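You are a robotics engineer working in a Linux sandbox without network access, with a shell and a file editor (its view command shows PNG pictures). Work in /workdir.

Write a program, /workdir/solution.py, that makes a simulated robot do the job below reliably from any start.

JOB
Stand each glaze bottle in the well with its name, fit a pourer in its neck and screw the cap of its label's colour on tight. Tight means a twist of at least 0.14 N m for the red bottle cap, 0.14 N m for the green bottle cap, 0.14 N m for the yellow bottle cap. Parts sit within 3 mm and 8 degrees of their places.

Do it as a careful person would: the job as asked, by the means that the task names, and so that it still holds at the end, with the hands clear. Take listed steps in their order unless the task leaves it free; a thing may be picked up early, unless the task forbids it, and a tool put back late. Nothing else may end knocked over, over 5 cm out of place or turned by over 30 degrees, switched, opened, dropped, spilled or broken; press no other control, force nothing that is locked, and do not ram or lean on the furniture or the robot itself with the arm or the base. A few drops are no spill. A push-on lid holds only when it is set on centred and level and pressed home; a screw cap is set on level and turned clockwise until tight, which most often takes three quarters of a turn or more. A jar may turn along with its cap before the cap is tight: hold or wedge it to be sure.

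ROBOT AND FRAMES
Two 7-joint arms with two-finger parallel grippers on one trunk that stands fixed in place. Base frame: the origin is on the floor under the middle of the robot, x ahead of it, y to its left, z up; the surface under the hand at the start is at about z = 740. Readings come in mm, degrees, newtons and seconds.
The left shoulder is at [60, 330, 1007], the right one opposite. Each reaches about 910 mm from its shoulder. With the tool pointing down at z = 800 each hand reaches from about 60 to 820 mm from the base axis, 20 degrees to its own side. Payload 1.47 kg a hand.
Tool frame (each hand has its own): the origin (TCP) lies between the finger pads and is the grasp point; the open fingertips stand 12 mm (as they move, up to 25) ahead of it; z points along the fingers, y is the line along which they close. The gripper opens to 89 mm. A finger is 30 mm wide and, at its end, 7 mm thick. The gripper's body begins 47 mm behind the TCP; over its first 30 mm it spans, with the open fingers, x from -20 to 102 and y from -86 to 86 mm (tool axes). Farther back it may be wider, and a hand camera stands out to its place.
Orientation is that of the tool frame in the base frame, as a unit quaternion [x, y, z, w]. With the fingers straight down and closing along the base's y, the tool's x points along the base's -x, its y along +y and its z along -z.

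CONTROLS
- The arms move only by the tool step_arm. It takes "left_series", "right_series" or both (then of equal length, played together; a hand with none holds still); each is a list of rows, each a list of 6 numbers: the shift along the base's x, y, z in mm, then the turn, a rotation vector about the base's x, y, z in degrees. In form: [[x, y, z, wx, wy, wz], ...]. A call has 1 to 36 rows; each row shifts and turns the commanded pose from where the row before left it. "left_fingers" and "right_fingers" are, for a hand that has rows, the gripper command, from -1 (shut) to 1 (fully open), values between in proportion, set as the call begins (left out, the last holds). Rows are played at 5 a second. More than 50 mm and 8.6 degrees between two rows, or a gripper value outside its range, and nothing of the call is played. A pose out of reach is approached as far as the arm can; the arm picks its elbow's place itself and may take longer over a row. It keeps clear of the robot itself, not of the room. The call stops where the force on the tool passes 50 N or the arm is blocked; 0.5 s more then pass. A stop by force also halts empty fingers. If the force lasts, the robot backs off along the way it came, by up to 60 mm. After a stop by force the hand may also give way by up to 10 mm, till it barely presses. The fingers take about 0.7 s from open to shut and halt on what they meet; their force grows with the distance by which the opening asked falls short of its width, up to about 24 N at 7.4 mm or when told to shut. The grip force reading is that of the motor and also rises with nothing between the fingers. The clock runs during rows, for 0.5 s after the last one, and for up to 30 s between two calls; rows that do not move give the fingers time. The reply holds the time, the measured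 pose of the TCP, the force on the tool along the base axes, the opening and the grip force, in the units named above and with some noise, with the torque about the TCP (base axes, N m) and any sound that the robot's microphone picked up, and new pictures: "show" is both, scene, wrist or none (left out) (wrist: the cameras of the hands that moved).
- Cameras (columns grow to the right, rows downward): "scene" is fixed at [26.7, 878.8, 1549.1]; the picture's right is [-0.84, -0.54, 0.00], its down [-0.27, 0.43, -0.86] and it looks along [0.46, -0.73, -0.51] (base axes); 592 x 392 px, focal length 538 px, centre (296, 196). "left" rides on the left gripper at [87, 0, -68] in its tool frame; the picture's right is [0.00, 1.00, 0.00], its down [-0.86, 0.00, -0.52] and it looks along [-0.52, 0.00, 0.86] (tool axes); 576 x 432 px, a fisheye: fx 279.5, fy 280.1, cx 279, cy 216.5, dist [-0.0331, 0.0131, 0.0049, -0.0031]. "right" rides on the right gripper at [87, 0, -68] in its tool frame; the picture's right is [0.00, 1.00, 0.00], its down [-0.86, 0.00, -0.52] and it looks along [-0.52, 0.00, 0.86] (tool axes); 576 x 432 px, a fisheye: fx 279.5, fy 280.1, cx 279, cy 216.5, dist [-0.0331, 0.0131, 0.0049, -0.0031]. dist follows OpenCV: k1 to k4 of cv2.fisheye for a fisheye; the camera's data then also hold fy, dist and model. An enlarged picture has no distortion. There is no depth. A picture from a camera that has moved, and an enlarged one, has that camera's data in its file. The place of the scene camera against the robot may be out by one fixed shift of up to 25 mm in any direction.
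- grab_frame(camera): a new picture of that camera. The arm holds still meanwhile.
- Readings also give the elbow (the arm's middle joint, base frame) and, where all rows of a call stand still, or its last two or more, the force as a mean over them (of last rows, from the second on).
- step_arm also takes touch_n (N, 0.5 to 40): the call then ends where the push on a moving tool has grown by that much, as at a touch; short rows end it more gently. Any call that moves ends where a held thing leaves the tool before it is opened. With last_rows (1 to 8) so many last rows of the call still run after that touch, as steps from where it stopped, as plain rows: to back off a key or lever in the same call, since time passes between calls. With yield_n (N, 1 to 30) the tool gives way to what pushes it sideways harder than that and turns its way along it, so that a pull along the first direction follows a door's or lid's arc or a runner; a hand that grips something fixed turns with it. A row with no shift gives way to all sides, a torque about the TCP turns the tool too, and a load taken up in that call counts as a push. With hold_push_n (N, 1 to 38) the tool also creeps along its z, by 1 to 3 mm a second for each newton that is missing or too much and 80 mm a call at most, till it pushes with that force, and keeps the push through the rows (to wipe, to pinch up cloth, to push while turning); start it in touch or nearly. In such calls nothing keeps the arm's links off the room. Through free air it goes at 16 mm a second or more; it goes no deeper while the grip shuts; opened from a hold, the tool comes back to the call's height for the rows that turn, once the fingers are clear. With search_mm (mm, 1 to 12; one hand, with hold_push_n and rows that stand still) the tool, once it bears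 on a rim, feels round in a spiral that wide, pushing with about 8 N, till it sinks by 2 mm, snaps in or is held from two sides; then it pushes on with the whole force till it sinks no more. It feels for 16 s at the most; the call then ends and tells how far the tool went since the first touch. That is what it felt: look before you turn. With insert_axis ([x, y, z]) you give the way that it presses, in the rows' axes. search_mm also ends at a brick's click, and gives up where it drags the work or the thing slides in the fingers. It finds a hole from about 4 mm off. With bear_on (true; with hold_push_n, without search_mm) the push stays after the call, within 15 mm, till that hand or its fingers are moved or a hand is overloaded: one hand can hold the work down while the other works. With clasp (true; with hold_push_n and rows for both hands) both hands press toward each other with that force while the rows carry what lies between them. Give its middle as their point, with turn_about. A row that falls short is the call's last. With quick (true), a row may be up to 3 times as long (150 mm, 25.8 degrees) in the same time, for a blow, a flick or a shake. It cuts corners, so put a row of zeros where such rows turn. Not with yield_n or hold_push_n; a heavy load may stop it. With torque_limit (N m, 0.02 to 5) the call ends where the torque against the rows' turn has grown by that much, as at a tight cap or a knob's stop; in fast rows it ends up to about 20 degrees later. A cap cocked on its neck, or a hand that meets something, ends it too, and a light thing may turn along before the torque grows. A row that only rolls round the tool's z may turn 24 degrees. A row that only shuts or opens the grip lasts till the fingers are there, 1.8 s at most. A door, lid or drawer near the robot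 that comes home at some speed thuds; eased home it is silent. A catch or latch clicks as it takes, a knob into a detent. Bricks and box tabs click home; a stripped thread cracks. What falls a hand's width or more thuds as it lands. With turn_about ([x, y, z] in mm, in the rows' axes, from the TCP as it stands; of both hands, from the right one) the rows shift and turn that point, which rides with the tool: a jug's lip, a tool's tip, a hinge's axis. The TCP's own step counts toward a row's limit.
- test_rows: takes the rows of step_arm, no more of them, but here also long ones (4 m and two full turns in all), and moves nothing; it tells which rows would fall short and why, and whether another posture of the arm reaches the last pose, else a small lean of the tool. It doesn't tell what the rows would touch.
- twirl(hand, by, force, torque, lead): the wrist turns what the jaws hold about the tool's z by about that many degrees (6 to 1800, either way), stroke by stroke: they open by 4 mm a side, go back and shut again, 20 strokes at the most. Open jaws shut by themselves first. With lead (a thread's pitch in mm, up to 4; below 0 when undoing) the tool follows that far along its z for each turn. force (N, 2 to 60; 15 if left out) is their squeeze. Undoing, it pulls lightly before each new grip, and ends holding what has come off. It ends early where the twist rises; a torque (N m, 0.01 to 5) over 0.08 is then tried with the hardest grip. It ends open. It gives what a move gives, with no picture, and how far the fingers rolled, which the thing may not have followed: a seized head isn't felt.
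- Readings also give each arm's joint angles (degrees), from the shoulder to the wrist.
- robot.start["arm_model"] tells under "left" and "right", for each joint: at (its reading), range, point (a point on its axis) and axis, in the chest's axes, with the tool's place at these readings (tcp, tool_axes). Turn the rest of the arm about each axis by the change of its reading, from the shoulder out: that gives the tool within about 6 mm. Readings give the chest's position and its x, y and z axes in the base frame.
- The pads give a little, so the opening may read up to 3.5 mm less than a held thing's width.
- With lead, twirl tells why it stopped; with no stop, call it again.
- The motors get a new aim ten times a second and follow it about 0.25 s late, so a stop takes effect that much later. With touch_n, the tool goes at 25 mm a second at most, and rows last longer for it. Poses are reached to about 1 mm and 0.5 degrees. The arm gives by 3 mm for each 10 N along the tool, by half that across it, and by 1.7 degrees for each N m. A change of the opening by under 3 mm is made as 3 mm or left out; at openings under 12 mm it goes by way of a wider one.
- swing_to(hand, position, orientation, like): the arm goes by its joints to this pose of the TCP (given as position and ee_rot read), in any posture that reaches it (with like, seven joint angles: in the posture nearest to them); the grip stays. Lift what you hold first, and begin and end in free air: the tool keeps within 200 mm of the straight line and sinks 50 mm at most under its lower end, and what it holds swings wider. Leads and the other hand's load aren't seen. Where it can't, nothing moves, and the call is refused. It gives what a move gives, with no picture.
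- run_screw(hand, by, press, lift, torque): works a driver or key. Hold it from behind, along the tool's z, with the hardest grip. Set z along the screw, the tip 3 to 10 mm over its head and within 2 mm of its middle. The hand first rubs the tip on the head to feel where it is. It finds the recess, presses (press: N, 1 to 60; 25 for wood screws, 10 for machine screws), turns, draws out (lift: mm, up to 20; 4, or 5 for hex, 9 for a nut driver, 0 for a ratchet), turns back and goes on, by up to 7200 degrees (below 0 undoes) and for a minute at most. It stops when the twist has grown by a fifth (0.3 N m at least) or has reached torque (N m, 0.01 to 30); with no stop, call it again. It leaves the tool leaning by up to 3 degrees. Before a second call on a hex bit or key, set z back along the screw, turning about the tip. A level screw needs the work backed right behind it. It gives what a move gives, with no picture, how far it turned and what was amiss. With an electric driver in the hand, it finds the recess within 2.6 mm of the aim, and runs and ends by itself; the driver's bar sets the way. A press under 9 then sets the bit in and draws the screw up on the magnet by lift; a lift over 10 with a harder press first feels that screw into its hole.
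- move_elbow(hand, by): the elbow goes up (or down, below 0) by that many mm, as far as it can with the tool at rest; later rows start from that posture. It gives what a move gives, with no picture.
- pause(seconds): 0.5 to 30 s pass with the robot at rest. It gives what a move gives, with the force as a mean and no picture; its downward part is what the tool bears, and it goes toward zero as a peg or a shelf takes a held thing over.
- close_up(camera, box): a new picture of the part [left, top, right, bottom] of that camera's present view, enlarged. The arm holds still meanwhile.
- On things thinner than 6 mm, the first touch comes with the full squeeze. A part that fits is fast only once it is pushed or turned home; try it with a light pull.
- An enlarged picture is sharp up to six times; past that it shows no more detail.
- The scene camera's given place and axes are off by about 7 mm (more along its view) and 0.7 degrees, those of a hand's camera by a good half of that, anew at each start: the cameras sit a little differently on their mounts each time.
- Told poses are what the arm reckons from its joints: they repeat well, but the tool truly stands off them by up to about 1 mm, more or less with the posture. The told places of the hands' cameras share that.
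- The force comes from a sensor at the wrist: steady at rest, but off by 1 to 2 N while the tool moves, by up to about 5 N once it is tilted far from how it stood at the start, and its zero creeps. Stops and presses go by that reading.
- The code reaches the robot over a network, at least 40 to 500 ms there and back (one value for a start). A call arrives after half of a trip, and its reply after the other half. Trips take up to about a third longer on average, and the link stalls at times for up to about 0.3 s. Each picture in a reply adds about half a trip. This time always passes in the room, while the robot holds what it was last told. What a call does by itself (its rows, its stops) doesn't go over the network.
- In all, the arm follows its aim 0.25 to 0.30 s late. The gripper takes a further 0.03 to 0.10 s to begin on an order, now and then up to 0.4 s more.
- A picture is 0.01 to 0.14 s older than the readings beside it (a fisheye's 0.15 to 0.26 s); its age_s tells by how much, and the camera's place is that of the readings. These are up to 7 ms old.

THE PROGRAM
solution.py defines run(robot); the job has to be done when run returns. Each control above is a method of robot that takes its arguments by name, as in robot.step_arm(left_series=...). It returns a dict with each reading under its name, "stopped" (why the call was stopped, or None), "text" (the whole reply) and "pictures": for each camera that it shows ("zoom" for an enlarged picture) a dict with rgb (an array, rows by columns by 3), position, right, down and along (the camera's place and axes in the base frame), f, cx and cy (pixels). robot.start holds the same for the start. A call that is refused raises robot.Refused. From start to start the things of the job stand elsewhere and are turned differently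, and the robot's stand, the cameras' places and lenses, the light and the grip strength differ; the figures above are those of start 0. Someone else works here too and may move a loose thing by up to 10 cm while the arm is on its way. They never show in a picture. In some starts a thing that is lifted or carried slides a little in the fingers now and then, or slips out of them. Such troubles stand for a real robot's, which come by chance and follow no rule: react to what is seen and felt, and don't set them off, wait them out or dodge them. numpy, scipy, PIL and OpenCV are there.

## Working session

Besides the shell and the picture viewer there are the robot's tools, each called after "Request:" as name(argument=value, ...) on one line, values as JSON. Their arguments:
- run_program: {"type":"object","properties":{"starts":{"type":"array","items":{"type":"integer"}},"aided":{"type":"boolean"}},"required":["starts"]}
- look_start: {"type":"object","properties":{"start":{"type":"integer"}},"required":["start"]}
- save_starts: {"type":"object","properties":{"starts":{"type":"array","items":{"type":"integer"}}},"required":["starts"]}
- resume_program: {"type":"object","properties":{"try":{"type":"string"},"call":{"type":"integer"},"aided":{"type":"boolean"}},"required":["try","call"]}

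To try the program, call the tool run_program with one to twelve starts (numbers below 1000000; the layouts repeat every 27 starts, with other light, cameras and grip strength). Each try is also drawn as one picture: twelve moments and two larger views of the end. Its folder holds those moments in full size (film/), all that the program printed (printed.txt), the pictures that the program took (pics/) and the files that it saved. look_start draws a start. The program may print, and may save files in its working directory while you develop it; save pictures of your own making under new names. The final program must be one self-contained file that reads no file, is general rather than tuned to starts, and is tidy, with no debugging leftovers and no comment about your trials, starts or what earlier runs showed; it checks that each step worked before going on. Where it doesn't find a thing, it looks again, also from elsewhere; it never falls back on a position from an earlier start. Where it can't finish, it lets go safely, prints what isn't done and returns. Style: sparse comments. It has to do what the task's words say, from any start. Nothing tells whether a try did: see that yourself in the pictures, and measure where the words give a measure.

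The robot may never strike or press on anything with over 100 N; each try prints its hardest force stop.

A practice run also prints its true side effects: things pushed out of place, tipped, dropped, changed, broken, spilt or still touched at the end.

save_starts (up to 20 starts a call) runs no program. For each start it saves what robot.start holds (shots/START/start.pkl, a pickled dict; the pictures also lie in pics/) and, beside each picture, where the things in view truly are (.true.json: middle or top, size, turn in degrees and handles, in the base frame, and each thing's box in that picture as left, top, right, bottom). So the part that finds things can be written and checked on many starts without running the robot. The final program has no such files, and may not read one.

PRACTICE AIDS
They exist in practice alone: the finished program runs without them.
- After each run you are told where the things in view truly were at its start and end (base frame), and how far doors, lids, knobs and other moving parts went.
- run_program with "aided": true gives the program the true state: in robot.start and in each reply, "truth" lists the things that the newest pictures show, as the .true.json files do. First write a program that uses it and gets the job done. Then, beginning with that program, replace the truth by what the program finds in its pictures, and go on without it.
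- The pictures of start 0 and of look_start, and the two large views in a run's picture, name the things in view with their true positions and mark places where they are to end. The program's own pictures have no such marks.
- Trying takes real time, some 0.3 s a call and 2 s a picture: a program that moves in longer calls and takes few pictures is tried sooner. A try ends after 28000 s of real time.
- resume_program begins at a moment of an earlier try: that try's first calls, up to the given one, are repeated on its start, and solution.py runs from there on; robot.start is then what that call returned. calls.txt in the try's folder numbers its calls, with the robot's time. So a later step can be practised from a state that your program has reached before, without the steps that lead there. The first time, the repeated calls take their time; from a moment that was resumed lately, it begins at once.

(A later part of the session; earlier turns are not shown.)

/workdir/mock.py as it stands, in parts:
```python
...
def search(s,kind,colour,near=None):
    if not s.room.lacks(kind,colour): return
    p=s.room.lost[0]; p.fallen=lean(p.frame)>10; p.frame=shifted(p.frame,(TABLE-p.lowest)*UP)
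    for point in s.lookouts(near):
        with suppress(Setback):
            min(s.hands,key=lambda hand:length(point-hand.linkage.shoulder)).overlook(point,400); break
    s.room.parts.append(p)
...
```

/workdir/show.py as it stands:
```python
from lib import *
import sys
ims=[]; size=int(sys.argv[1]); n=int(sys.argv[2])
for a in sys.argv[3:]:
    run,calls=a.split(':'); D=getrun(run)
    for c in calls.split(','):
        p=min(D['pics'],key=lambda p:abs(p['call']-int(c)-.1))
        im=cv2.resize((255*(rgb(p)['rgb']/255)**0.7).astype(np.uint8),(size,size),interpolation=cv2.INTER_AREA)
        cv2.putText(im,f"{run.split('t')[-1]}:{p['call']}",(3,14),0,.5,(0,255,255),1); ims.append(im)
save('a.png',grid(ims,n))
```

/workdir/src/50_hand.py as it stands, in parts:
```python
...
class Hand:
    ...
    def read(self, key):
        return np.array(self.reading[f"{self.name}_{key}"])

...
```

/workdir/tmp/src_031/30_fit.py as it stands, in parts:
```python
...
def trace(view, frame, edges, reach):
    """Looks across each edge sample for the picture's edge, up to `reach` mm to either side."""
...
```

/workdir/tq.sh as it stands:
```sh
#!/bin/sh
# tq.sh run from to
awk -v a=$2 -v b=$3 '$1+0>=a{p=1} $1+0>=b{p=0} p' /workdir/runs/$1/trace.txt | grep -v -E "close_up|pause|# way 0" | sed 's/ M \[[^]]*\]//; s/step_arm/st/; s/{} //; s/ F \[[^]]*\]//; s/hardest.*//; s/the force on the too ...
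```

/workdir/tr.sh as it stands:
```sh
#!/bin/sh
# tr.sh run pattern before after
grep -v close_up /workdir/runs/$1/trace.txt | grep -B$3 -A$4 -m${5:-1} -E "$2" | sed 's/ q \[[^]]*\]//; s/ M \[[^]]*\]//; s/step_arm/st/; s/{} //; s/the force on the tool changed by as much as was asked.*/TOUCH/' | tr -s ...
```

```bash
cd /workdir && cat src/50_hand.py
```

```text
# ---------------------------------------------------------------- the room and the hands

LEAST_MARGIN = -6.0   # a way may fall short of the room it should keep by this much
SWEEP = np.array([1, 1, 1, 1, 0.7, 0.7, 0.3])   # how much a turn of each joint moves the arm


class Setback(Exception):
    """A step did not work; it may be tried again."""


class Refusal(Setback):
    """The robot did not take an order, and nothing moved."""


@dataclass
class Room:
    rack: np.ndarray = None
    wells: dict = field(default_factory=dict)
    wall: float = None
    leaflet: np.ndarray = None
    parts: list = field(default_factory=list)
    lost: list = field(default_factory=list)

    def known(self, kind, colour=None):
        return [part for part in self.parts if part.kind is kind and part.colour == colour]

    def lacks(self, kind, colour):
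        if kind is POURER:
            return sum(part.kind is POURER for part in self.parts) < len(COLOURS)
        return not self.known(kind, colour)

    def neighbours(self, part, within):
        """The loose parts that near to it, the nearest first."""
        gaps = {other: length((other.middle - part.middle)[:2]) for other in self.parts
                if other is not part and not other.seated}
        return [other for other in sorted(gaps, key=gaps.get) if gaps[other] < within]

    def lose(self, part):
        if part in self.parts:
            self.parts.remove(part)
            self.lost.append(part)

    def loose_layer(self, without=()):
        """The layer over the table in which a loose part may turn up if somebody moves it."""
        tops = [part.kind.height for part in self.parts + self.lost if not part.seated and part not in without]
        return Solid(pose((700, 0, TABLE)), 520, 1500, 0, -1000, max(tops, default=0.0))

    def solids(self, without=()):
        solids = [Solid(pose((700, 0, TABLE)), 520, 1500, 0, -100, -8)]
        if self.rack is not None:
            solids.append(Solid(self.rack, *RACK_HALF, 0, -RACK_HEIGHT, 0))
            solids.append(Solid(self.rack, 12, RACK_HALF[1] + 26, 0, -RACK_HEIGHT, 6 - RACK_HEIGHT))
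        if self.wall is not None:
            # Wall, pier, sill, window and its handle: x from, x to, how far out of the wall, z from, z to.
            for near, far, out, low, high in ((-900, 600, 0, -100, 250), (-15, 600, 0, 0, 1200),
                                              (-900, 35, 50, 205, 255), (-900, 0, -72, 0, 1200),
                                              (-510, -440, -25, 535, 700)):
                middle = pose(((near + far) / 2, out - self.wall - 200, 0))
                solids.append(Solid(self.rack @ middle, (far - near) / 2, 200, 0, low, high))
        if self.leaflet is not None:
            solids.append(Solid(self.leaflet @ pose(rotation=turn(y=30)) @ pose((40, 0, 0)), 42, 211, 0, -60, 306))
            solids.append(Solid(self.leaflet @ pose((160, 0, 0)), 35, 211, 0, 0, 200))
            solids.append(Solid(self.leaflet @ pose((400, 0, 0)), 200, 1500, 0, 0, 1200))
        for part in self.parts:
            if part not in without:
                solids += part.solids()
        return solids


def loaded_hand(part, held):
    bulk = np.array(part.kind.bulk, float)
    return np.r_[hand_balls(part.width), np.c_[place(held, bulk[:, :3]), bulk[:, 3]]]


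class Hand:
    """One arm with its gripper and camera. It works while the other one is parked."""

    def __init__(self, robot, name, room):
        self.robot, self.name, self.room = robot, name, room
        self.reading = robot.start
        self.linkage = Linkage(robot.start, name)
        picture = robot.start["pictures"][name]
        self.mount = self.told_mount = np.linalg.inv(self.tool) @ camera_pose(picture)
        self.first_view = View(picture, self.tool, self.mount)
        self.parking = self.joints
        self.steady = False
        self.dice = np.random.default_rng(0)
        self.other = self.rack = self.part = self.held = self.firm_width = None

    def read(self, key):
        return np.array(self.reading[f"{self.name}_{key}"])

    @property
    def tool(self):
        return tool_pose(self.reading, self.name)

    @property
    def joints(self):
        return self.read("joint angles")

    @property
    def width(self):
        return float(self.read("width"))

    def outward(self, point):
        return bearing(np.asarray(point)[:2] - self.linkage.shoulder[:2])

    def call(self, control, **arguments):
        try:
            self.reading = getattr(self.robot, control)(**arguments)
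        except self.robot.Refused as refusal:
            raise Refusal(refusal) from refusal
        self.steady = control == "pause"
        if self.part:
            self.part.frame = self.tool @ self.held
            if self.width < 3:
                part, self.part = self.part, None
                for upset in [part, *self.room.neighbours(part, 1.3 * part.kind.height)]:
                    self.room.lose(upset)
                raise Setback(f"the {part} left the fingers")
        return self.reading["stopped"]

    def look(self, point, radius):
        """An enlarged picture of what lies within the radius around the point."""
        if not self.steady:
            self.call("pause", seconds=0.5)
        seen = local(self.tool @ self.mount, point)
        size = np.array(self.first_view.rgb.shape[1::-1])
        half = int(np.clip(self.first_view.focal[0] * np.arctan(radius / length(seen)), 48, 170))
        middle = np.clip(self.first_view.pixels(seen), half, size - half).astype(int)
        reply = self.robot.close_up(camera=self.name, box=np.r_[middle - half, middle + half].tolist())
        picture = reply["pictures"]["zoom"]
        # The camera's axes are told to more places than the tool's quaternion.
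        tool = pose(self.tool[:3, 3], camera_pose(picture)[:3, :3] @ self.told_mount[:3, :3].T)
        return View(picture, tool, self.mount, self.width)

    def look_at(self, part):
        return self.look(place(part.frame, 0.62 * part.kind.height * UP), 0.4 * part.kind.height + 24)

    def rows(self, rows, **options):
        return self.call("step_arm", **{self.name + "_series": np.asarray(rows).tolist()}, **options)

    def move(self, goal, step=15.0, **options):
        """Goes straight to the pose; returns why it stopped, if it did."""
        way = change(self.tool, goal)
        count = int(np.clip(np.ceil(max(length(way[:3]) / step, length(way[3:]) / 6)), 1, 36))
        return self.rows([way / count] * count, **options)

    def go(self, goal, **options):
        stopped = self.move(goal, **options)
        if stopped:
            self.call("pause", seconds=0.5)
            raise Setback(stopped)

    def align(self, goal, point=(0, 0, 0)):
        """Trims the tool's place till this point of its frame is where the goal has it."""
        for _ in range(4):
            miss = place(goal, point) - place(self.tool, point)
            if length(miss * (1, 1, 0.5)) < 0.5 or self.move(shifted(self.tool, miss), touch_n=8):
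                break

    def grip(self, width):
        self.rows(np.zeros((2, 6)), **{self.name + "_fingers": float(np.clip(width / 44.5 - 1, -1, 1))})

    def twirl(self, by, torque):
        """Turns the cap between the fingers along its thread; returns why that stopped, if it did."""
        for _ in range(3):
            if self.call("twirl", hand=self.name, by=by, torque=torque, lead=THREAD_PITCH * by / abs(by)):
                break
        note("twirl", self.reading["stopped"], self.reading["fingers rolled"])
        return self.reading["stopped"] or ""

    def obstacles(self, without=()):
        gripper = np.array(balls([0], (-35, 35), (-20, -75), 52) + balls([0], [0], (-140, -210), 62)
                           + [(85, 0, -90, 32)])
        centres, radii = self.other.linkage.shape(self.other.parking[None], gripper)
        other_arm = [Solid(pose(centre), 0, 0, radius, -radius, radius) for centre, radius in zip(centres[0], radii)]
        columns = [Solid(pose(hand.linkage.shoulder), 0, 0, 110, -400, top)
                   for hand, top in ((self, -90), (self.other, 60))]
        return self.room.solids(without) + other_arm + columns

    def clearance(self, joints, shape, solids):
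        """The room that each posture leaves beyond the least that is safe."""
        centres, radii = self.linkage.shape(joints, shape)
        return np.min(distance(solids, centres) - 1.12 * radii - 1.5, 1)

    def margins(self, tools, width, solids):
        """The postures for the tool poses, and their clearance."""
        joints, reached = self.linkage.solve(tools)
        return joints, np.where(reached, self.clearance(joints, hand_balls(width), solids), -np.inf)

    def path_margins(self, path, shape, solids):
        """By how much each posture on a way keeps more room than it should; near tight ends, less will do."""
        centres, radii = self.linkage.shape(path, shape)
        gained = 0.05 * length(centres - centres[[0, -1], None]) - 2
        margins = np.full(len(path), np.inf)
        for solid in solids:
            gaps = solid.distance(centres) - radii
            wanted = np.min(gaps[[0, -1], None] + gained, 0, initial=18.0)
            margins = np.minimum(margins, np.min(gaps - wanted, 1))
        return margins

    def line_margin(self, joints, stops, shape, solids):
        """The least such margin on straight lines through the poses, begun in this posture."""
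        path, reached = self.linkage.follow(
            joints, [between(a, b, share) for a, b in zip(stops, stops[1:])
                     for share in np.linspace(0, 1, 2 + int(length(change(a, b)) / 12))])
        if reached.mean() < 0.9 or not reached[-1]:
            return -np.inf
        return min(*self.path_margins(path, shape, solids), *self.clearance(path[-1:], shape, solids))

    def raised(self, tool, height):
        """The pose lifted to the height and drawn in as far as reach demands."""
        inward = unit((self.linkage.shoulder - tool[:3, 3]) * (1, 1, 0))
        poses = [shifted(tool, max(height - tool[2, 3], 0) * UP + by * inward) for by in range(0, 330, 10)]
        return poses[self.linkage.solve(poses)[1].argmax()]

    def waypoints(self, goal, end):
        """Postures toward which a way is sought: its end, plain ones higher up, then scattered ones."""
        heights = np.arange(min(self.tool[2, 3], goal[2, 3], 1200) + 40, 1260, 50)
        tools = goal, self.tool, self.rest_pose(25, 900, 300), self.rest_pose(25, 900, 440)
        plain = self.linkage.solve([self.raised(tool, height) for height in heights for tool in tools])[0]
        yield from (end, *plain)
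        for spread in np.linspace(10, 30, 200):
            centres = [self.joints, end, *self.dice.choice(plain, 2)]
            scattered = np.clip(self.dice.normal(centres, spread / SWEEP), *self.linkage.limits.T)
            tools = self.linkage.chain(scattered)[2]
            yield from scattered[(tools[:, 2, 2] < -0.6) & (tools[:, 0, 3] > 200)]   # fingers down, in front

    def way(self, goal, end):
        """Postures through which the empty hand can swing to the end, from trees grown toward each other."""
        def advance(a, b):
            leg = np.linspace(a, b, 6 + int(np.max(np.abs(b - a) * SWEEP)))
            margins = self.path_margins(np.array([self.joints, *leg, end]), shape, solids)[1:-1]
            free = margins >= max(-0.07 * count, LEAST_MARGIN)
            return (b, True) if free.all() else (leg[int(0.7 * free.argmin())], False)

        solids, shape = [*self.obstacles(), self.room.loose_layer()], hand_balls(self.width)
        outward, inward = [[self.joints]], [[end]]
        for count, target in enumerate(self.waypoints(goal, end)):
            for tree in (inward, outward) if count % 2 else (outward, inward):
                branch = min(tree, key=lambda branch: length((branch[-1] - target) * SWEEP))
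                target, met = advance(branch[-1], target)
                tree.append([*branch, target])
            if met:
                way, ahead = [self.joints], outward[-1][1:] + inward[-1][-2::-1]
                while ahead:
                    farthest = next((k for k in range(len(ahead) - 1, 0, -1) if advance(way[-1], ahead[k])[1]), 0)
                    way, ahead = [*way, ahead[farthest]], ahead[farthest + 1:]
                note("way", count, len(way) - 1)
                return np.array(way[1:])
        return None

    def travel(self, goal):
        """Swings the empty hand to the pose."""
        (joints,), (margin,) = self.margins([goal], self.width, self.obstacles())
        for _ in range(3 if margin > LEAST_MARGIN else 0):
            postures = self.way(goal, joints)
            if postures is None:
                break
            with suppress(Refusal):
                for tool, posture in zip([*self.linkage.chain(postures)[2][:-1], goal], postures):
                    if self.call("swing_to", hand=self.name, position=tool[:3, 3].tolist(), like=posture.tolist(),
                                 orientation=Rotation.from_matrix(tool[:3, :3]).as_quat().tolist()):
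                        raise Setback(self.reading["stopped"])
                return
        raise Setback(f"the {self.name} hand has no free way to {goal[:3, 3].round()}")

    def route(self, start, goal, onward, part, held):
        """The poses through which low, straight lines take a held part to the goal, so that it can go onward."""
        solids, shape = self.obstacles([part]), loaded_hand(part, held)
        joints = self.joints if self.part else self.linkage.solve([start])[0][0]
        clear = TABLE + self.room.loose_layer([part]).top + 20 + length(held[:3, 3])
        courses = (60, 0, 0), (60, 90, 0), (60, 0, 120), (20, 90, 0)
        best, margin = None, LEAST_MARGIN
        for extra, (lift, ahead, detour) in itertools.product((0, 40, 80, 120, 170, 240), courses):
            lifted = self.raised(start, start[2, 3] + lift)
            height = max(lifted[2, 3], clear) + extra
            first, last = self.raised(start, height), self.raised(goal, height)
            first = shifted(first, ahead * unit((last - first)[:3, 3]))
            middle = between(first, last, 0.5)
            middle = shifted(middle, detour * unit((self.linkage.shoulder - middle[:3, 3]) * (1, 1, 0)))
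            stops = [start, lifted, first, middle, last, goal] if detour else [start, lifted, first, last, goal]
            room = self.line_margin(joints, [*stops, onward], shape, solids)
            if room > margin:
                best, margin = stops[1:], room
            if margin >= 0:
                break
        return best

    def rest_pose(self, inward=5, height=1080.0, away=300.0):
        heading = self.linkage.sense * inward
        position = self.linkage.shoulder * (1, 1, 0) + turn(z=heading) @ (away, 0, height)
        return pose(position, pointing(heading))

    def park(self):
        if length(change(self.tool, self.rest_pose())) > 10:
            with suppress(Setback):
                self.travel(self.rest_pose())
        self.parking = self.joints

    def overlook(self, point, height):
        """Holds the camera that high over the point, looking about straight down."""
        away = length(point[:2] - self.linkage.shoulder[:2])
        shortfalls, goals = (0, 50, -60, 100, -120, 160, 220, 300), []
        for short, aside, tilt in itertools.product(shortfalls, (0, 5, 10, 16, 24), (25, 42)):
            rotation = pointing(self.outward(point) + self.linkage.sense * aside, tilt)
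            eye = self.linkage.shoulder * (1, 1, 0) + max(away - short, 370) * unit(rotation[:, 0] * (1, 1, 0))
            goals.append(pose(eye + (TABLE + height) * UP - rotation @ self.mount[:3, 3], rotation))
        self.other.park()
        free = self.margins(goals, OPEN, self.obstacles())[1] > 10
        if not free.any():
            raise Setback(f"the {self.name} hand has no room over {point.round()}")
        self.travel(goals[free.argmax()])
        if self.width < OPEN - 5:
            self.grip(OPEN)

    def calibrate(self):
        """Finds the camera's true mount, and the rack as this arm reckons it, from views of the rack."""
        def arrange(state):
            for view in views:
                view.frame = view.tool @ self.told_mount @ nudge(state[:6])
            return self.room.rack @ nudge(state[6:])

        middle = self.room.rack[:3, 3]
        heading = self.outward(middle)
        away = min(length((middle - self.linkage.shoulder)[:2]), 660)
        self.other.park()
        views = []
        for height in (205, 235):
            for roll, tilt, short, aside in ((-125, 0, 0, 0), (0, 5, 0, -70), (0, 42, 40, 0),
                                             (0, 12, 0, 70), (125, 0, 0, 0)):
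                position = self.linkage.shoulder * (1, 1, 0) + turn(z=heading) @ (away - short, aside, TABLE + height)
                with suppress(Setback):
                    self.travel(pose(position, pointing(heading - self.linkage.sense * roll, tilt)))
                    views.append(self.look(middle, 140))
            rack, share = fit(views, rack_outline, arrange, (5, 5, 5, 0.6, 0.6, 0.6, 9, 9, 0.3, 0.1, 0.1, 1),
                              (10, 8, 5, 3, 2, 1.5, 1.5))
            note("calib", self.name, len(views), round(share, 2), rack[:3, 3], rotvec(rack[:3, :3]))
            if share > 0.6 and len(views) > 3:
                self.mount, self.rack = np.linalg.inv(views[0].tool) @ views[0].frame, rack
                KEEP[self.name] = (self.mount, self.rack)
                self.room.rack = levelled(rack, TABLE + RACK_HEIGHT)
                self.room.wells = max([self.room.wells] + [read_wells(view, rack) for view in views], key=len)
                return
```

```bash
cd /workdir && grep -h -B1 "# lower .* cap" runs/033*/trace.txt runs/031*/trace.txt | grep -v "^--" | sed 's/ q \[[^]]*\]//; s/ M \[[^]]*\]//; s/step_arm/st/; s/the force on the tool changed by as much as was asked//; s/(right hand)://' | tr -s ' ' | paste - - | cut -c1-230 | awk 'NR<=40'; grep -B1 "# lower yellow cap" runs/033_start343/trace.txt
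```

```text
317 st r {'touch_n': 10} 413.2 [525.2, -146.5, 911.5] F [-0.5, 0.3, 0.4] w 32.4 stopped in row 9 ; the commanded pose now lies on the row's line, as far along as the tool got	 # lower yellow cap [0.28 0.45 0.11]
372 st r {'touch_n': 10} 572.0 [520.4, -72.5, 910.4] F [0.3, 0.4, 0.0] w 33.5 stopped in row 9 ; the commanded pose now lies on the row's line, as far along as the tool got	 # lower green cap [ 0.73 0.01 -0.05]
425 st r {'touch_n': 10} 723.7 [530.1, 21.6, 911.5] F [0.0, -0.4, 0.0] w 32.8 stopped in row 9 ; the commanded pose now lies on the row's line, as far along as the tool got	 # lower red cap [0.44 0.41 0.42]
283 st r {'touch_n': 10} 480.3 [525.6, -244.9, 911.2] F [-0.5, 0.4, 0.4] w 32.8 stopped in row 9 ; the commanded pose now lies on the row's line, as far along as the tool got	 # lower yellow cap [0.91 0.43 0.7 ]
329 st r {'touch_n': 10} 637.8 [522.1, -158.6, 909.5] F [-0.9, 0.3, 0.4] w 32.8 stopped in row 9 ; the commanded pose now lies on the row's line, as far along as the tool got	 # lower green cap [0.99 0.34 0.3 ]
381 st r {'touch_n': 10} 810.1 [523.9, -84.9, 910.4] F [-0.4, 0.3, -0.1] w 33.5 stopped in row 9 ; the commanded pose now lies on the row's line, as far along as the tool got	 # lower red cap [0.29 0.12 0.56]
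293 st r {'touch_n': 10} 498.1 [526.5, -195.0, 910.8] F [-0.7, -0.1, 0.8] w 33.1 stopped in row 9 ; the commanded pose now lies on the row's line, as far along as the tool got	 # lower yellow cap [ 0.9 -0.3 0.35]
345 st r {'touch_n': 10} 665.0 [527.2, -114.6, 910.4] F [-0.1, 0.3, 0.1] w 33.1 stopped in row 9 ; the commanded pose now lies on the row's line, as far along as the tool got	 # lower green cap [ 0.66 0.88 -0.15]
393 st r {'touch_n': 10} 830.4 [525.4, -35.1, 910.9] F [-0.8, -0.4, 0.4] w 33.1 stopped in row 9 ; the commanded pose now lies on the row's line, as far along as the tool got	 # lower red cap [0.78 0.63 0.5 ]
287 st r {'touch_n': 10} 424.9 [575.8, -146.0, 911.8] F [0.4, 0.2, 0.2] w 32.8 stopped in row 9 ; the commanded pose now lies on the row's line, as far along as the tool got	 # lower yellow cap [0.24 0.84 0.64]
339 st r {'touch_n': 10} 580.1 [575.1, -66.6, 912.0] F [0.2, -0.2, 0.9] w 32.8 stopped in row 9 ; the commanded pose now lies on the row's line, as far along as the tool got	 # lower green cap [1.1 0.19 0.18]
391 st r {'touch_n': 10} 743.1 [576.2, 13.8, 911.2] F [-2.4, -2.1, 8.8] w 32.8 	 # lower red cap [ 0.75 0.25 -0.91]
315 st r {'touch_n': 10} 452.5 [575.2, -146.5, 911.6] F [0.4, 0.7, 0.2] w 33.1 stopped in row 9 ; the commanded pose now lies on the row's line, as far along as the tool got	 # lower yellow cap [0.09 0.1 0.41]
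367 st r {'touch_n': 10} 607.0 [575.0, 14.8, 911.4] F [-0.5, -0.2, 0.8] w 33.1 stopped in row 9 ; the commanded pose now lies on the row's line, as far along as the tool got	 # lower red cap [0.17 0.3 0.83]
419 st r {'touch_n': 10} 762.8 [570.3, -64.5, 909.0] F [-0.9, 0.0, 0.7] w 32.4 stopped in row 9 ; the commanded pose now lies on the row's line, as far along as the tool got	 # lower green cap [-0. 0.58 0.73]
286 st r {'touch_n': 10} 523.8 [578.2, -147.8, 909.9] F [-0.6, 0.0, 0.1] w 32.9 stopped in row 9 ; the commanded pose now lies on the row's line, as far along as the tool got	 # lower yellow cap [-0.27 -0.16 0.67]
333 st r {'touch_n': 10} 687.9 [576.4, -60.7, 910.0] F [0.2, 0.7, 0.2] w 33.1 stopped in row 9 ; the commanded pose now lies on the row's line, as far along as the tool got	 # lower green cap [0.29 0.79 1.17]
382 st r {'touch_n': 10} 862.7 [575.5, 15.9, 910.8] F [-0.5, 0.4, -0.2] w 33.6 stopped in row 9 ; the commanded pose now lies on the row's line, as far along as the tool got	 # lower red cap [ 0.62 -0.35 0.54]
299 st r {'touch_n': 10} 386.5 [572.1, -66.0, 912.1] F [0.5, 0.7, 0.3] w 33.3 stopped in row 9 ; the commanded pose now lies on the row's line, as far along as the tool got	 # lower green cap [0.11 0.62 1.5 ]
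350 st r {'touch_n': 10} 533.5 [575.2, 14.5, 911.9] F [0.0, 0.0, 1.2] w 33.7 stopped in row 9 ; the commanded pose now lies on the row's line, as far along as the tool got	 # lower red cap [0.49 0.03 0.34]
401 st r {'touch_n': 10} 678.4 [576.0, -145.2, 912.5] F [0.2, -0.2, 1.1] w 32.6 stopped in row 9 ; the commanded pose now lies on the row's line, as far along as the tool got	 # lower yellow cap [ 0.63 -0.66 0.99]
297 st r {'touch_n': 10} 510.2 [525.3, -115.1, 912.0] F [-0.8, 1.0, 0.7] w 33.2 stopped in row 9 ; the commanded pose now lies on the row's line, as far along as the tool got	 # lower green cap [-0.1 0.99 -0.03]
352 st r {'touch_n': 10} 683.1 [532.9, -36.8, 910.7] F [-0.3, 0.3, 0.6] w 33.2 stopped in row 9 ; the commanded pose now lies on the row's line, as far along as the tool got	 # lower red cap [0.53 0.37 0.23]
407 st r {'touch_n': 10} 857.0 [525.5, -195.3, 911.6] F [-0.6, 0.1, 0.5] w 32.8 stopped in row 9 ; the commanded pose now lies on the row's line, as far along as the tool got	 # lower yellow cap [ 0.78 -0. 0.24]
374 st r {'touch_n': 10} 681.3 [626.9, -106.3, 909.6] F [0.2, 0.5, 0.2] w 33.7 stopped in row 9 ; the commanded pose now lies on the row's line, as far along as the tool got	 # lower green cap [0.08 0.98 0.21]
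421 st r {'touch_n': 10} 845.4 [625.0, -195.7, 910.5] F [-0.4, 0.4, -0.3] w 32.6 stopped in row 9 ; the commanded pose now lies on the row's line, as far along as the tool got	 # lower yellow cap [ 0.18 -0.49 0.4 ]
472 st r {'touch_n': 10} 1004.2 [624.0, -35.4, 910.0] F [-0.4, 1.0, 0.1] w 32.9 stopped in row 9 ; the commanded pose now lies on the row's line, as far along as the tool got	 # lower red cap [-0.78 0.49 -0.73]
292 st r {'touch_n': 10} 457.1 [526.3, -144.4, 913.1] F [-0.3, 0.0, -0.1] w 32.8 stopped in row 9 ; the commanded pose now lies on the row's line, as far along as the tool got	 # lower yellow cap [1.12 0.64 0.43]
348 st r {'touch_n': 10} 622.4 [528.8, -59.8, 911.2] F [0.3, 0.4, 0.8] w 33.7 stopped in row 9 ; the commanded pose now lies on the row's line, as far along as the tool got	 # lower green cap [ 0.8 -0.11 0.06]
402 st r {'touch_n': 10} 789.3 [525.8, 15.1, 911.9] F [-0.3, 1.2, 0.3] w 32.4 stopped in row 9 ; the commanded pose now lies on the row's line, as far along as the tool got	 # lower red cap [0.37 0.49 0.42]
291 st r {'touch_n': 10} 455.7 [627.0, -249.5, 914.6] F [-0.2, 0.1, 1.6] w 32.3 stopped in row 8 ; the commanded pose now lies on the row's line, as far along as the tool got	 # lower yellow cap [0.72 0.08 4.46]
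321 st r {'touch_n': 10} 508.4 [626.0, -165.1, 911.2] F [-0.1, -0.1, 0.9] w 33.2 stopped in row 9 ; the commanded pose now lies on the row's line, as far along as the tool got	 # lower green cap [0.65 0.16 0.3 ]
453 st r {'touch_n': 10} 789.3 [621.5, -83.0, 909.0] F [0.5, 0.3, -0.5] w 32.8 stopped in row 9 ; the commanded pose now lies on the row's line, as far along as the tool got	 # lower red cap [1.01 0.29 0.5 ]
306 st r {'touch_n': 10} 464.5 [580.8, -287.4, 907.6] F [-0.8, -0.4, -0.1] w 33.2 stopped in row 9 ; the commanded pose now lies on the row's line, as far along as the tool got	 # lower yellow cap [ 0.23 0.12 -1.47]
370 st r {'touch_n': 10} 640.2 [573.0, -211.8, 908.3] F [-0.1, -0.4, -1.2] w 32.5 stopped in row 9 ; the commanded pose now lies on the row's line, as far along as the tool got	 # lower green cap [0.66 0.86 0.48]
419 st r {'touch_n': 10} 794.4 [576.0, -134.5, 911.7] F [-0.7, -0.8, -0.7] w 32.5 stopped in row 9 ; the commanded pose now lies on the row's line, as far along as the tool got	 # lower red cap [0.39 0.03 0.85]
283 st r {'touch_n': 10} 384.8 [583.3, -248.0, 907.6] F [-0.4, -1.0, 0.5] w 32.4 stopped in row 9 ; the commanded pose now lies on the row's line, as far along as the tool got	 # lower yellow cap [ 0.64 0.26 -2.49]
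332 st r {'touch_n': 10} 534.0 [574.4, -165.9, 907.7] F [-0.7, -1.4, 4.9] w 32.4 	 # lower green cap [ 0.48 -0.79 -4.59]
384 st r {'touch_n': 10} 673.8 [575.4, -86.0, 910.9] F [-0.4, -0.2, 0.0] w 32.8 stopped in row 9 ; the commanded pose now lies on the row's line, as far along as the tool got	 # lower red cap [ 0.53 0.73 -0.46]
290 st r {'touch_n': 10} 460.0 [579.0, -151.6, 910.0] F [-0.2, -0.1, 1.0] w 32.8 stopped in row 9 ; the commanded pose now lies on the row's line, as far along as the tool got	 # lower yellow cap [ 0.09 -0.35 0.19]
291 step_arm r {'touch_n': 10} 455.7 [627.0, -249.5, 914.6] F [-0.2, 0.1, 1.6] M [-0.05, 0.01, -0.01] w 32.3 q [30, 26, -34, 97, 37, 67, 71] stopped in row 8 (right hand): the force on the tool changed by as much as was asked; the commanded pose now lies on the row's line, as far along as the tool got
   # lower yellow cap [0.72 0.08 4.46]
```

```bash
cd /workdir && cat lib.py dev.py && grep -l "inspect" t*.py; for k in cap pourer bottle; do echo $k; grep -h "# inspect .* $k" runs/02[4-9]*/trace.txt runs/03*/trace.txt | awk '{print $5}' | sort -n | head -40 | tr '\n' ' '; echo; done
```

```text
from tools import *
import glob
exec(''.join(open(f).read() for f in sorted(glob.glob('/workdir/src/[0-8]*.py'))))
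np.set_printoptions(precision=2,suppress=True,linewidth=170)
def mkview(p,r=None,h=None,mount=None):
    r=r or p['reading']; h=h or p['cam']; T=tool_pose(r,h)
    return View(p,T,np.linalg.inv(T)@camera_pose(p) if mount is None else mount,r[h+'_width'])
def overlay(v,frame,outline,im=None,col=(0,255,255)):
    im=np.clip(v.rgb,0,255).astype(np.uint8) if im is None else im
    E=outline(local(frame,v.eye)); P=place(frame,E[:,0]); m=v.shows(P)
    for u,k in zip(v.pixels(local(v.frame,P)),m): cv2.circle(im,(int(round(u[0])),int(round(u[1]))),1,col if k else (255,0,255),-1)
    return im
def getrun(run):
    D=pickle.load(open(f'/workdir/runs/{run}/log.pkl','rb')); P=[]
    for n,c,r in D['log']:
        for a,p in r['pictures'].items():
            P.append(dict(p,reading=r,cam=c,file=sorted((f for f in glob.glob(f'/workdir/runs/{run}/pics/*.png') if '/000_' not in f),key=lambda f:int(f.split('/')[-1].split('_')[0]))[len(P)]))
    D['pics']=P; return D
def rgb(p):
    if p['rgb'] is None: p['rgb']=cv2.imread(p['file'])[...,::-1].copy()
    return p
SURV=['008_start0','008_start22']+[f'009_start{s}' for s in (1,4,7,9,12,16,20,23)]
def callview(D,c):
    p=[p for p in D['pics'] if p['call']==c][0]; return mkview(rgb(p),mount=D['keep'][p['cam']][0])
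def marks(v,b,reach=1.2,solids=(),w=320,h=400,f=1.5):
    E=b.outline(local(b.frame,v.eye)); P=place(b.frame,E[:,0]); m=v.shows(P)&in_sight(P,v.eye,solids); E=E[m]; P=P[m]
    at,n,ok=trace(v,b.frame,E,reach); u=v.pixels(local(v.frame,P)); good=ok&(abs(np.sum((u-at)*n,1))<.6)
    im=np.pad((255*(np.clip(v.rgb/255,0,1))**0.6).astype(np.uint8),((300,300),(300,300),(0,0)))
    lo=((u.min(0)+u.max(0))/2+300-(w/2,h/2)).astype(int); im=cv2.resize(im[lo[1]:lo[1]+h,lo[0]:lo[0]+w],None,fx=f,fy=f)
    for q,g,o in zip((u+300-lo+.5)*f-.5,good,ok): cv2.circle(im,tuple(np.round(q).astype(int).tolist()),1,(0,255,255) if g else (0,0,255) if o else (255,0,255),-1)
    return im


import pickle, time
class Recorder:
    def __init__(s, robot):
        s._r = robot; s.start = robot.start; s.Refused = robot.Refused; s.last = robot.start; s.log = []; s.n = 0
        s.trace = open('trace.txt', 'w')
    def __getattr__(s, name):
        def call(**k):
            try: r = getattr(s._r, name)(**k)
            except s.Refused as e:
                print('REFUSED', name, k, e, file=s.trace); raise
            s.n += 1
            if 'left_position' in r:
                s.last = r; h = k.get('hand') or ('left' if 'left_series' in k else 'right' if 'right_series' in k else s.h); s.h = h
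                o = {a: b for a, b in k.items() if a not in ('hand', 'position', 'orientation', 'like', 'seconds') and 'series' not in a}
                extra = r['text'].split('clock:')[0].strip().replace('\n', ' / ') + ' '.join(l for l in r['text'].split('chest axes')[-1].split('\n')[1:])
                extra += ' '.join(l for l in r['text'].split('clock:')[-1].split('\n') if 'sound' in l)
                print(s.n, name, h[0], o, r['clock'], r[h + '_position'], 'F', r.get(h + '_wrist_force'), 'M', r[h + '_moment'], 'w', r[h + '_width'], 'q', np.round(r[h + '_joint angles']).astype(int).tolist(), extra, file=s.trace, flush=True)
            if r.get('pictures'):
                pics = {a: dict(p, rgb=None, call=s.n) for a, p in r['pictures'].items()}
                s.log.append((name, k.get('camera'), dict(s.last, pictures=pics, truth=r.get('truth'))))
                print(s.n, name, k, file=s.trace)
            return r
        return call
    h = 'right'
def note(*a):
    print('   #', *a, file=REC.trace, flush=True)
_run = run
def run(robot):
    global REC
    np.set_printoptions(precision=2, suppress=True, linewidth=200)
    REC = Recorder(robot)
    try: _run(REC)
    finally: pickle.dump(dict(log=REC.log, start=robot.start, keep=KEEP), open('log.pkl', 'wb'))
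KEEP = {}
cap
0.52 0.88 0.89 0.89 0.89 0.89 0.9 0.9 0.9 0.91 0.91 0.91 0.91 0.92 0.92 0.92 0.92 0.92 0.93 0.93 0.93 0.93 0.94 0.94 0.94 0.94 0.94 0.94 0.94 0.94 0.95 0.95 0.95 0.95 0.95 0.95 0.95 0.95 0.95 0.95 
pourer
0.69 0.75 0.75 0.77 0.78 0.78 0.78 0.79 0.8 0.8 0.8 0.81 0.82 0.84 0.84 0.84 0.84 0.85 0.85 0.85 0.86 0.86 0.86 0.86 0.86 0.86 0.86 0.87 0.87 0.87 0.87 0.87 0.87 0.87 0.87 0.87 0.87 0.87 0.87 0.87 
bottle
0.66 0.66 0.72 0.73 0.73 0.73 0.73 0.74 0.74 0.74 0.74 0.74 0.75 0.75 0.75 0.76 0.76 0.76 0.76 0.76 0.76 0.76 0.77 0.77 0.77 0.77 0.77 0.77 0.77 0.77 0.77 0.78 0.78 0.78 0.78 0.78 0.78 0.78 0.78 0.78 
```

```bash
cd /workdir && cat src/30_fit.py | sed -n 1,110p; ./tr.sh 033_start339 "SETBACK" 12 3 2
```

```text
# ---------------------------------------------------------------- fitting outlines to pictures
# An outline is an array of edge samples: point, direction along, direction outward, cue.

def edge_samples(points, along, outward, cue):
    return np.stack(np.broadcast_arrays(points, along, outward, cue), 1).astype(float)


def line(start, end, outward, cue, step=3.0):
    start, end = np.array(start, float), np.array(end, float)
    count = max(2, int(length(end - start) / step))
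    shares = (np.arange(count) + 0.5) / count
    return edge_samples(start + np.outer(shares, end - start), unit(end - start), outward, cue)


def rectangle(centre, u, v, cue, step=3.0):
    centre, u, v = np.array([centre, u, v], float)
    return np.concatenate([line(centre + a - b, centre + a + b, unit(a), cue, step)
                           for a, b in ((u, v), (-u, v), (v, u), (-v, u))])


def spokes(count):
    angles = (np.arange(count) + 0.5) * 2 * np.pi / count
    return np.c_[np.cos(angles), np.sin(angles), np.zeros(count)]


def circle(radius, z, cue, count=40):
    outward = spokes(count)
    return edge_samples(radius * outward + z * UP, np.cross(UP, outward), outward, cue)


def trace(view, frame, edges, reach):
    """Looks across each edge sample for the picture's edge, up to `reach` mm to either side."""
    seen = local(view.frame, place(frame, edges[:, 0]))
    rotation = view.frame[:3, :3].T @ frame[:3, :3]
    pixels = view.pixels(seen)
    along, outward = (unit(view.pixels(seen + 0.1 * edges[:, k] @ rotation.T) - pixels) for k in (1, 2))
    normal = along[:, ::-1] * (1, -1)
    normal *= np.where(np.sum(normal * outward, 1, keepdims=True) < 0, -1, 1)
    scale = view.focal[0] / np.median(length(seen))
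    span = int(reach * scale) + 3
    steps = np.arange(-span, span + 1.0)
    probes = pixels[:, None] + steps[:, None] * normal[:, None]
    colours = sum(view.colours_at(probes + side * along[:, None]) for side in (-1.5, 0, 1.5)) / 3
    drop = -ndimage.gaussian_filter1d(colours, 1.0, axis=1, order=1, mode="nearest")
    cues = edges[:, None, 3]
    slope = np.where(cues.any(-1), np.sum(drop * cues, -1), 0.6 * length(drop))
    slope /= colours.max(2).mean(1, keepdims=True) + 20
    best = 1 + np.argmax((slope * (1 - 0.5 * (steps / span) ** 2))[:, 1:-1], 1)
    before, peak, after = (slope[np.arange(len(edges)), best + k] for k in (-1, 0, 1))
    offset = steps[best] + np.clip((after - before) / (4 * peak - 2 * before - 2 * after + 1e-9), -1, 1)
    return pixels + offset[:, None] * normal, normal / scale, peak > 0.02


def fit(views, outline, arrange, slack, reaches, solids=()):
    """Adjusts a state till the outline lies on the pictures' edges.

    arrange(state) gives the thing's pose and may move the views; slack tells how far each
    number may be off. Returns the pose and the share of the outline that was found.
    """
    def misses(state):
        frame = arrange(state)
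        return np.concatenate([np.sum((view.pixels(local(view.frame, place(frame, points))) - at) * normal, 1)
                               for view, points, at, normal, _ in traces])

    slack = np.array(slack, float)
    state = np.zeros(len(slack))
    for reach in reaches:
        frame, traces = arrange(state), []
        for view in views:
            edges = outline(local(frame, view.eye))
            points = place(frame, edges[:, 0])
            edges = edges[view.shows(points) & in_sight(points, view.eye, solids)]
            if len(edges) >= 8:
                traces.append((view, edges[:, 0], *trace(view, frame, edges, reach)))
        if not traces:
            return frame, 0.0
        found = np.concatenate([entry[-1] for entry in traces])
        miss = misses(state)
        jacobian = np.array([misses(state + 0.01 * axis) - miss for axis in np.eye(len(slack))]).T / 0.01
        step = np.zeros(len(slack))
        for spread in (1.0, 0.5, 0.3, 0.2, 0.2):
            weight = 3.0 * found / (1 + ((miss + jacobian @ step) / (spread * reach + 0.1)) ** 2) ** 2
            step = -np.linalg.solve((jacobian.T * weight) @ jacobian + np.diag(slack ** -2),
                                    jacobian.T @ (weight * miss) + state / slack ** 2)
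        state = state + step
    share = np.mean(found & (np.abs(misses(state)) < 0.5 * reaches[-1]))
    return arrange(state), share


def facing(edges, eye):
    """Which edge samples have the eye on their outer side."""
    return np.sum((eye - edges[:, 0]) * edges[:, 2], 1) > 0


def rack_outline(eye):
    border = rectangle((0, 0, 0), (RACK_HALF[0], 0, 0), (0, RACK_HALF[1], 0), WARM, 6)
    wells = [rectangle((0, y, 0), (WELL_HALF, 0, 0), (0, WELL_HALF, 0), -BRIGHT) for y in WELL_PLACES]
    return np.concatenate([border[~facing(border, eye)], *wells])


def table_tint(view):
    points = mesh(view.eye[:2] - 250, view.eye[:2] + 250, 6.0, TABLE)
    tints = tint(view.colours(points))[view.shows(points)]
    plain = (np.abs(tints[:, 1] - 0.13) < 0.11) & (np.abs(tints[:, 2] - 0.22) < 0.2) & (tints[:, 0] > 3.6)
    return np.median(tints[plain], 0) if plain.sum() > 50 else np.array([4.7, 0.12, 0.21])


def find_rack(view):
 # locate white pourer 0.91 [ 537.31 -115.49 739.15] [ 0.22 0.03 -0. ]
181 st r {'touch_n': 6} 319.3 [536.8, -115.7, 778.0] F [0.1, 0.2, 0.1] w 33.7 
182 pause r 320.8 [537.0, -115.7, 778.3] F [0.1, 0.3, -0.1] w 33.7 
 # locate white pourer 0.96 [ 537.42 -115.41 739.09] [ 0.1 0.08 -0. ]
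184 st r {'touch_n': 8} 323.2 [537.8, -115.2, 778.1] F [0.2, 0.4, 0.0] w 33.7 
185 st r {'right_fingers': -1.0} 325.1 [537.7, -115.3, 778.2] F [0.2, 0.1, 0.5] w 12.6 
186 st r 327.2 [537.8, -115.7, 837.4] F [0.0, 0.3, -0.1] w 12.6 
187 pause r 328.8 [537.9, -115.6, 837.7] F [0.1, 0.1, 0.0] w 12.6 
 # slide white pourer 0.87 [-0. -0.21 -0.26]
189 st r 335.4 [556.5, -214.5, 959.9] F [0.5, 0.4, 0.1] w 11.8 
190 pause r 336.8 [556.4, -214.2, 959.9] F [0.1, 0.0, 0.0] w 11.8 
 # slide white pourer 0.85 [-0. -0.15 -3.07]
 # SETBACK the white pourer has turned in the fingers
192 st r 339.7 [555.3, -214.4, 1019.6] F [0.0, 0.3, 0.1] w 11.8 
193 pause r 341.1 [555.4, -214.4, 1019.7] F [0.0, 0.1, 0.0] w 11.8 
 # slide white pourer 0.87 [-0. -0.15 -3.04]
--
252 pause l 456.4 [423.5, -14.2, 806.9] F [-0.4, -0.5, 0.1] w 34.4 
 # locate white pourer 0.9 [423.82 -14.37 740.11] [ 0.08 -0. -0. ]
254 st l {'touch_n': 6} 459.5 [423.9, -14.6, 779.3] F [-0.6, -0.4, 0.0] w 34.4 
255 pause l 461.1 [423.9, -14.6, 779.6] F [-0.3, -0.4, 0.2] w 34.4 
 # locate white pourer 0.93 [423.81 -14.36 740.12] [-0.01 0. -0. ]
257 st l {'left_fingers': -1.0} 463.8 [423.9, -14.6, 779.5] F [-0.4, -0.2, 0.0] w 12.6 
258 st l 465.9 [423.6, -14.1, 839.5] F [-0.7, -0.6, -0.3] w 12.6 
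259 pause l 467.6 [423.6, -14.0, 839.1] F [-0.3, -0.2, -0.2] w 12.6 
 # slide white pourer 0.86 [-0. 0.3 -0. ]
261 st l 472.1 [565.0, 0.3, 959.8] F [-0.2, -0.3, -0.5] w 11.8 
262 pause l 473.6 [564.6, -0.0, 959.8] F [-0.2, -0.3, -0.3] w 11.8 
 # slide white pourer 0.91 [-0. -0.05 -1.94]
 # SETBACK the white pourer has turned in the fingers
264 st l 476.4 [564.1, 0.3, 1019.7] F [-0.5, -0.1, -0.2] w 11.8 
265 pause l 477.9 [564.2, 0.2, 1020.0] F [-0.4, -0.5, -0.2] w 11.8 
 # slide white pourer 0.88 [-0. -0.02 -1.98]
```

```bash
cd /workdir && python3 show.py 380 4 033_start339:188,191,260,263; ./tq.sh 033_start339 192 215; grep -c "turned in the fingers" runs/*/printed.txt | grep -v ":0"
```

```text
192 st r 339.7 [555.3, -214.4, 1019.6] w 11.8 q [42, 7, -31, 101, 4, 73, -5] 
 # slide white pourer 0.87 [-0. -0.15 -3.04]
195 st r 343.1 [556.3, -213.9, 1022.6] w 11.8 q [42, 7, -31, 101, 4, 73, -5] 
196 st r 347.6 [363.0, -50.8, 1022.4] w 11.8 q [61, -14, -17, 122, -4, 71, 16] 
197 st r 351.3 [362.9, -50.7, 835.8] w 11.8 q [59, 1, -16, 140, 0, 39, 12] 
 # slide white pourer 0.86 [ 0. 0.01 -0.05]
200 st r {'touch_n': 10} 357.6 [423.3, -16.2, 806.7] w 11.8 q [59, 17, -18, 126, 8, 38, 5] 
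201 st r {'touch_n': 5} 358.9 [423.4, -16.0, 807.6] w 11.8 q [59, 17, -18, 126, 8, 38, 5] 
202 st r {'touch_n': 5} 363.0 [422.7, -15.5, 781.7] w 11.8 q [58, 20, -17, 126, 10, 35, 4] stopped in row 16 (right hand): TOUCH
203 st r {'right_fingers': -0.4157303370786517} 364.6 [422.7, -15.5, 781.7] w 25.9 q [58, 20, -17, 126, 10, 35, 4] 
206 st r 368.7 [422.8, -16.3, 831.4] w 25.9 q [59, 14, -18, 125, 6, 42, 6] 
 # STEP fit its pourer green
207 swing_to r 371.2 [385.7, -47.3, 1044.5] w 25.9 q [56, -28, -13, 139, -10, 44, 8] 
208 st r {'right_fingers': 1.0} 373.3 [385.8, -47.6, 1043.9] w 88.8 q [56, -28, -13, 139, -10, 44, 8] 
 # confirm white pourer [422.87 -15.73 751.82] 0 lean 0 0.83
 # confirm white pourer [273.82 -96.3 751.93] 0 lean 0 0.17
 # grasp white pourer [663.33 51.12] right 2 1 tilt 0 open 34
213 swing_to r 386.5 [662.9, 51.2, 828.7] w 88.8 q [36, 65, -9, 40, 8, 76, -15] 
214 st r {'right_fingers': -0.2359550561797753} 388.5 [663.2, 50.9, 828.9] w 34.0 q [35, 65, -9, 40, 8, 76, -15] 
runs/027_start21/printed.txt:1
runs/030_start5/printed.txt:1
runs/033_start339/printed.txt:2
```

View /workdir/tmp/a.png

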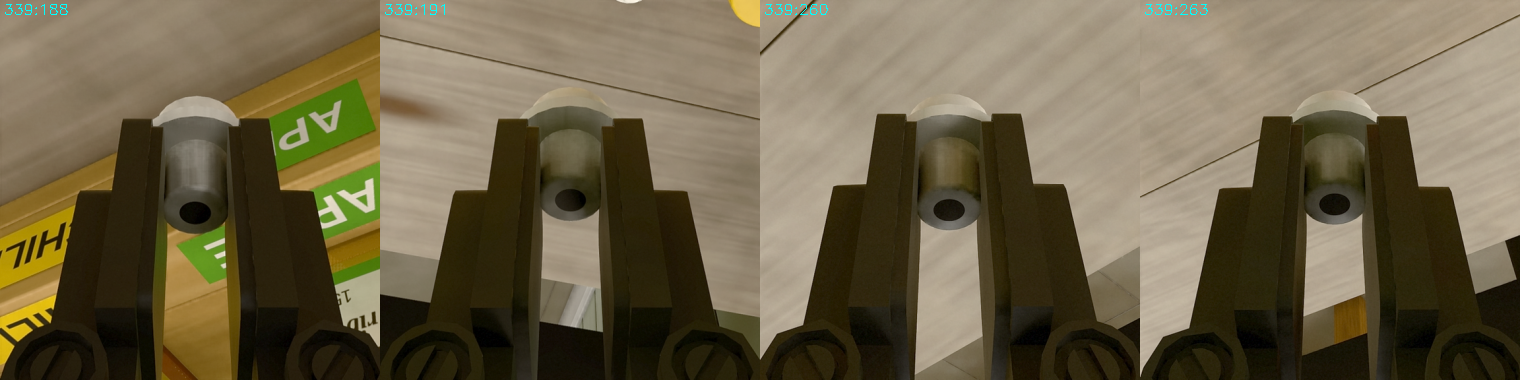

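```bash
cd /workdir && cat > tmp/w.py <<'E'
import glob,re
for f in sorted(glob.glob('runs/0[1-3]*/trace.txt')):
    L=open(f).read().split('\n'); firm=None; w=None; rec=None
    for i,l in enumerate(L):
        m=re.search(r' w ([\d.]+) ',l)
        if m: w=float(m[1]); call=l.split()[0]
        if "fingers': -1.0" in l: firm=w
        if '# slide' in l and 'pourer' in l and firm:
            v=l.replace('[',' ').replace(']',' ').split()
            if firm-w>0.35 or abs(float(v[-1]))>1.2 or float(v[4])<0.7:
                nxt=next((x.strip() for x in L[i:] if '# lower' in x or 'SETBACK' in x or '# slide' in x and x is not l),'')
                print(f.split('/')[1],call,firm,w,v[4],v[-1],'|',nxt[:70])
E
python3 tmp/w.py
```

```text
019_start4 170 12.5 12.5 0.81 2.0 | # slide white pourer 0.8 0.1
019_start5 212 12.5 12.2 0.88 3.3 | # lower white pourer [ 0.64  0.36 -0.09]
019_start9 243 12.5 12.5 0.55 -0.2 | # slide white pourer 0.58 -0.2
019_start9 246 12.5 12.5 0.58 -0.2 | # lower white pourer [0.23 0.17 8.61]
019_start9 252 12.5 12.5 0.6 -0.2 | # slide white pourer 0.63 -1.0
019_start9 255 12.5 12.5 0.63 -1.0 | # SETBACK the white pourer does not go in
019_start9 259 12.5 12.5 0.61 -1.0 | # slide white pourer 0.65 -1.0
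019_start9 263 12.5 12.5 0.65 -1.0 | # lower white pourer [ 0.42  0.02 -1.29]
020_start24 209 12.6 12.6 0.76 -1.78 | # lower white pourer [ 1.49  0.3  -1.31]
020_start25 238 12.5 12.5 0.68 -0.03 | # lower white pourer [0.31 0.34 0.57]
021_start21 224 12.4 12.4 0.88 -2.29 | # lower white pourer [ 0.42  0.82 -0.07]
021_start31 252 12.4 12.0 0.95 -2.62 | # lower white pourer [ 1.24 -0.3  -0.05]
021_start36 236 12.4 12.4 0.87 1.24 | # slide white pourer 0.8 [-0.01 -0.01 -0.03]
021_start37 244 12.5 12.5 0.88 -1.4 | # lower white pourer [0.39 0.04 0.17]
024_start101 238 12.4 12.4 0.97 -1.44 | # lower white pourer [ 0.7   0.81 -2.1 ]
024_start101 266 12.4 11.5 0.43 -1.63 | # slide white pourer 0.5 [ 0.04  0.46 14.07]
024_start101 270 12.4 11.5 0.5 14.07 | # lower white pourer [-0.4  -0.83 21.89]
024_start101 275 12.4 11.5 0.65 1.91 | # slide white pourer 0.59 [-0.01  0.18 -2.15]
024_start101 278 12.4 11.5 0.59 -2.15 | # SETBACK the white pourer does not go in
024_start101 282 12.4 11.5 0.65 -0.03 | # slide white pourer 0.62 [0.   0.04 0.03]
024_start101 287 12.4 11.5 0.62 0.03 | # lower white pourer [ 0.01 -0.56 12.96]
024_start101 293 12.4 11.5 0.61 -0.14 | # slide white pourer 0.55 [ 0.01 -0.1   5.16]
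024_start101 296 12.4 11.5 0.55 5.16 | # slide white pourer 0.63 [-0.01  0.01  0.88]
024_start101 300 12.4 11.5 0.63 0.88 | # SETBACK no white pourer is in sight
024_start118 217 12.3 12.3 0.87 -1.61 | # lower white pourer [0.16 0.68 0.26]
024_start118 254 12.3 12.0 0.88 -3.05 | # lower white pourer [0.71 0.39 0.07]
024_start126 238 12.4 12.0 0.88 -2.5 | # lower white pourer [ 0.65  0.6  -0.18]
027_start21 351 12.4 12.4 0.82 -2.07 | # lower white pourer [ 1.27  0.12 -0.6 ]
027_start7 472 24.1 24.1 0.68 0.61 | # slide white pourer 0.79 [-0.   -0.28 -0.01]
028_start100 251 12.5 11.9 0.93 -4.58 | # lower white pourer [ 0.82  0.23 -4.7 ]
028_start101 257 12.4 12.4 0.89 3.62 | # slide white pourer 0.91 [ 0.04 -0.03  0.01]
028_start101 290 12.4 12.4 1.0 -2.13 | # slide white pourer 0.91 [ 0.03 -0.07  0.34]
028_start107 458 23.5 23.5 0.82 1.27 | # slide white pourer 0.8 [-0.01 -0.05 -0.04]
028_start107 521 23.5 23.5 0.68 -0.08 | # slide white pourer 0.84 [-0.    0.52  0.1 ]
029_start1 343 24.0 24.0 0.8 1.9 | # slide white pourer 0.83 [ 0.01  0.04 -0.43]
029_start3 425 12.3 12.0 0.92 -2.68 | # lower white pourer [ 0.83  0.07 -0.31]
030_start20 350 24.0 24.0 0.86 1.21 | # SETBACK the white pourer left the fingers
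030_start20 412 24.0 23.5 0.86 -1.36 | # slide white pourer 0.9 [-0.01  0.37  0.01]
030_start8 340 12.4 12.4 0.97 1.48 | # slide white pourer 0.97 [-0.03  0.06  0.08]
031_start299 187 12.4 12.0 0.9 -2.02 | # lower white pourer [ 0.63  0.42 -0.11]
031_start299 215 12.4 12.4 0.69 0.04 | # lower white pourer [ 0.61  0.19 -0.15]
031_start305 218 12.5 12.2 0.88 -2.95 | # lower white pourer [ 0.82  0.32 -0.02]
032_start14 459 12.3 12.3 0.69 -0.04 | # lower white pourer [ 0.76  0.24 -0.19]
033_start324 248 12.5 12.5 0.9 -1.74 | # lower white pourer [ 1.11  0.36 -0.59]
033_start324 280 12.5 12.5 0.85 -1.55 | # lower white pourer [ 0.72  0.47 -0.32]
033_start327 190 12.8 12.4 0.92 -1.48 | # lower white pourer [ 0.53  0.12 -0.39]
033_start331 278 12.4 12.0 0.88 -1.91 | # lower white pourer [ 1.31 -0.23  0.11]
033_start339 190 12.6 11.8 0.85 -3.07 | # SETBACK the white pourer has turned in the fingers
033_start339 193 12.6 11.8 0.87 -3.04 | # slide white pourer 0.86 [ 0.    0.01 -0.05]
033_start339 198 12.6 11.8 0.86 -0.05 | # slide white pourer 0.79 [ 0.   -0.44  0.03]
033_start339 262 12.6 11.8 0.91 -1.94 | # SETBACK the white pourer has turned in the fingers
033_start339 265 12.6 11.8 0.88 -1.98 | # slide white pourer 0.93 [-0.   -0.03  0.03]
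033_start339 269 12.6 11.8 0.93 0.03 | # slide white pourer 0.91 [ 0.   -0.26 -0.05]
```

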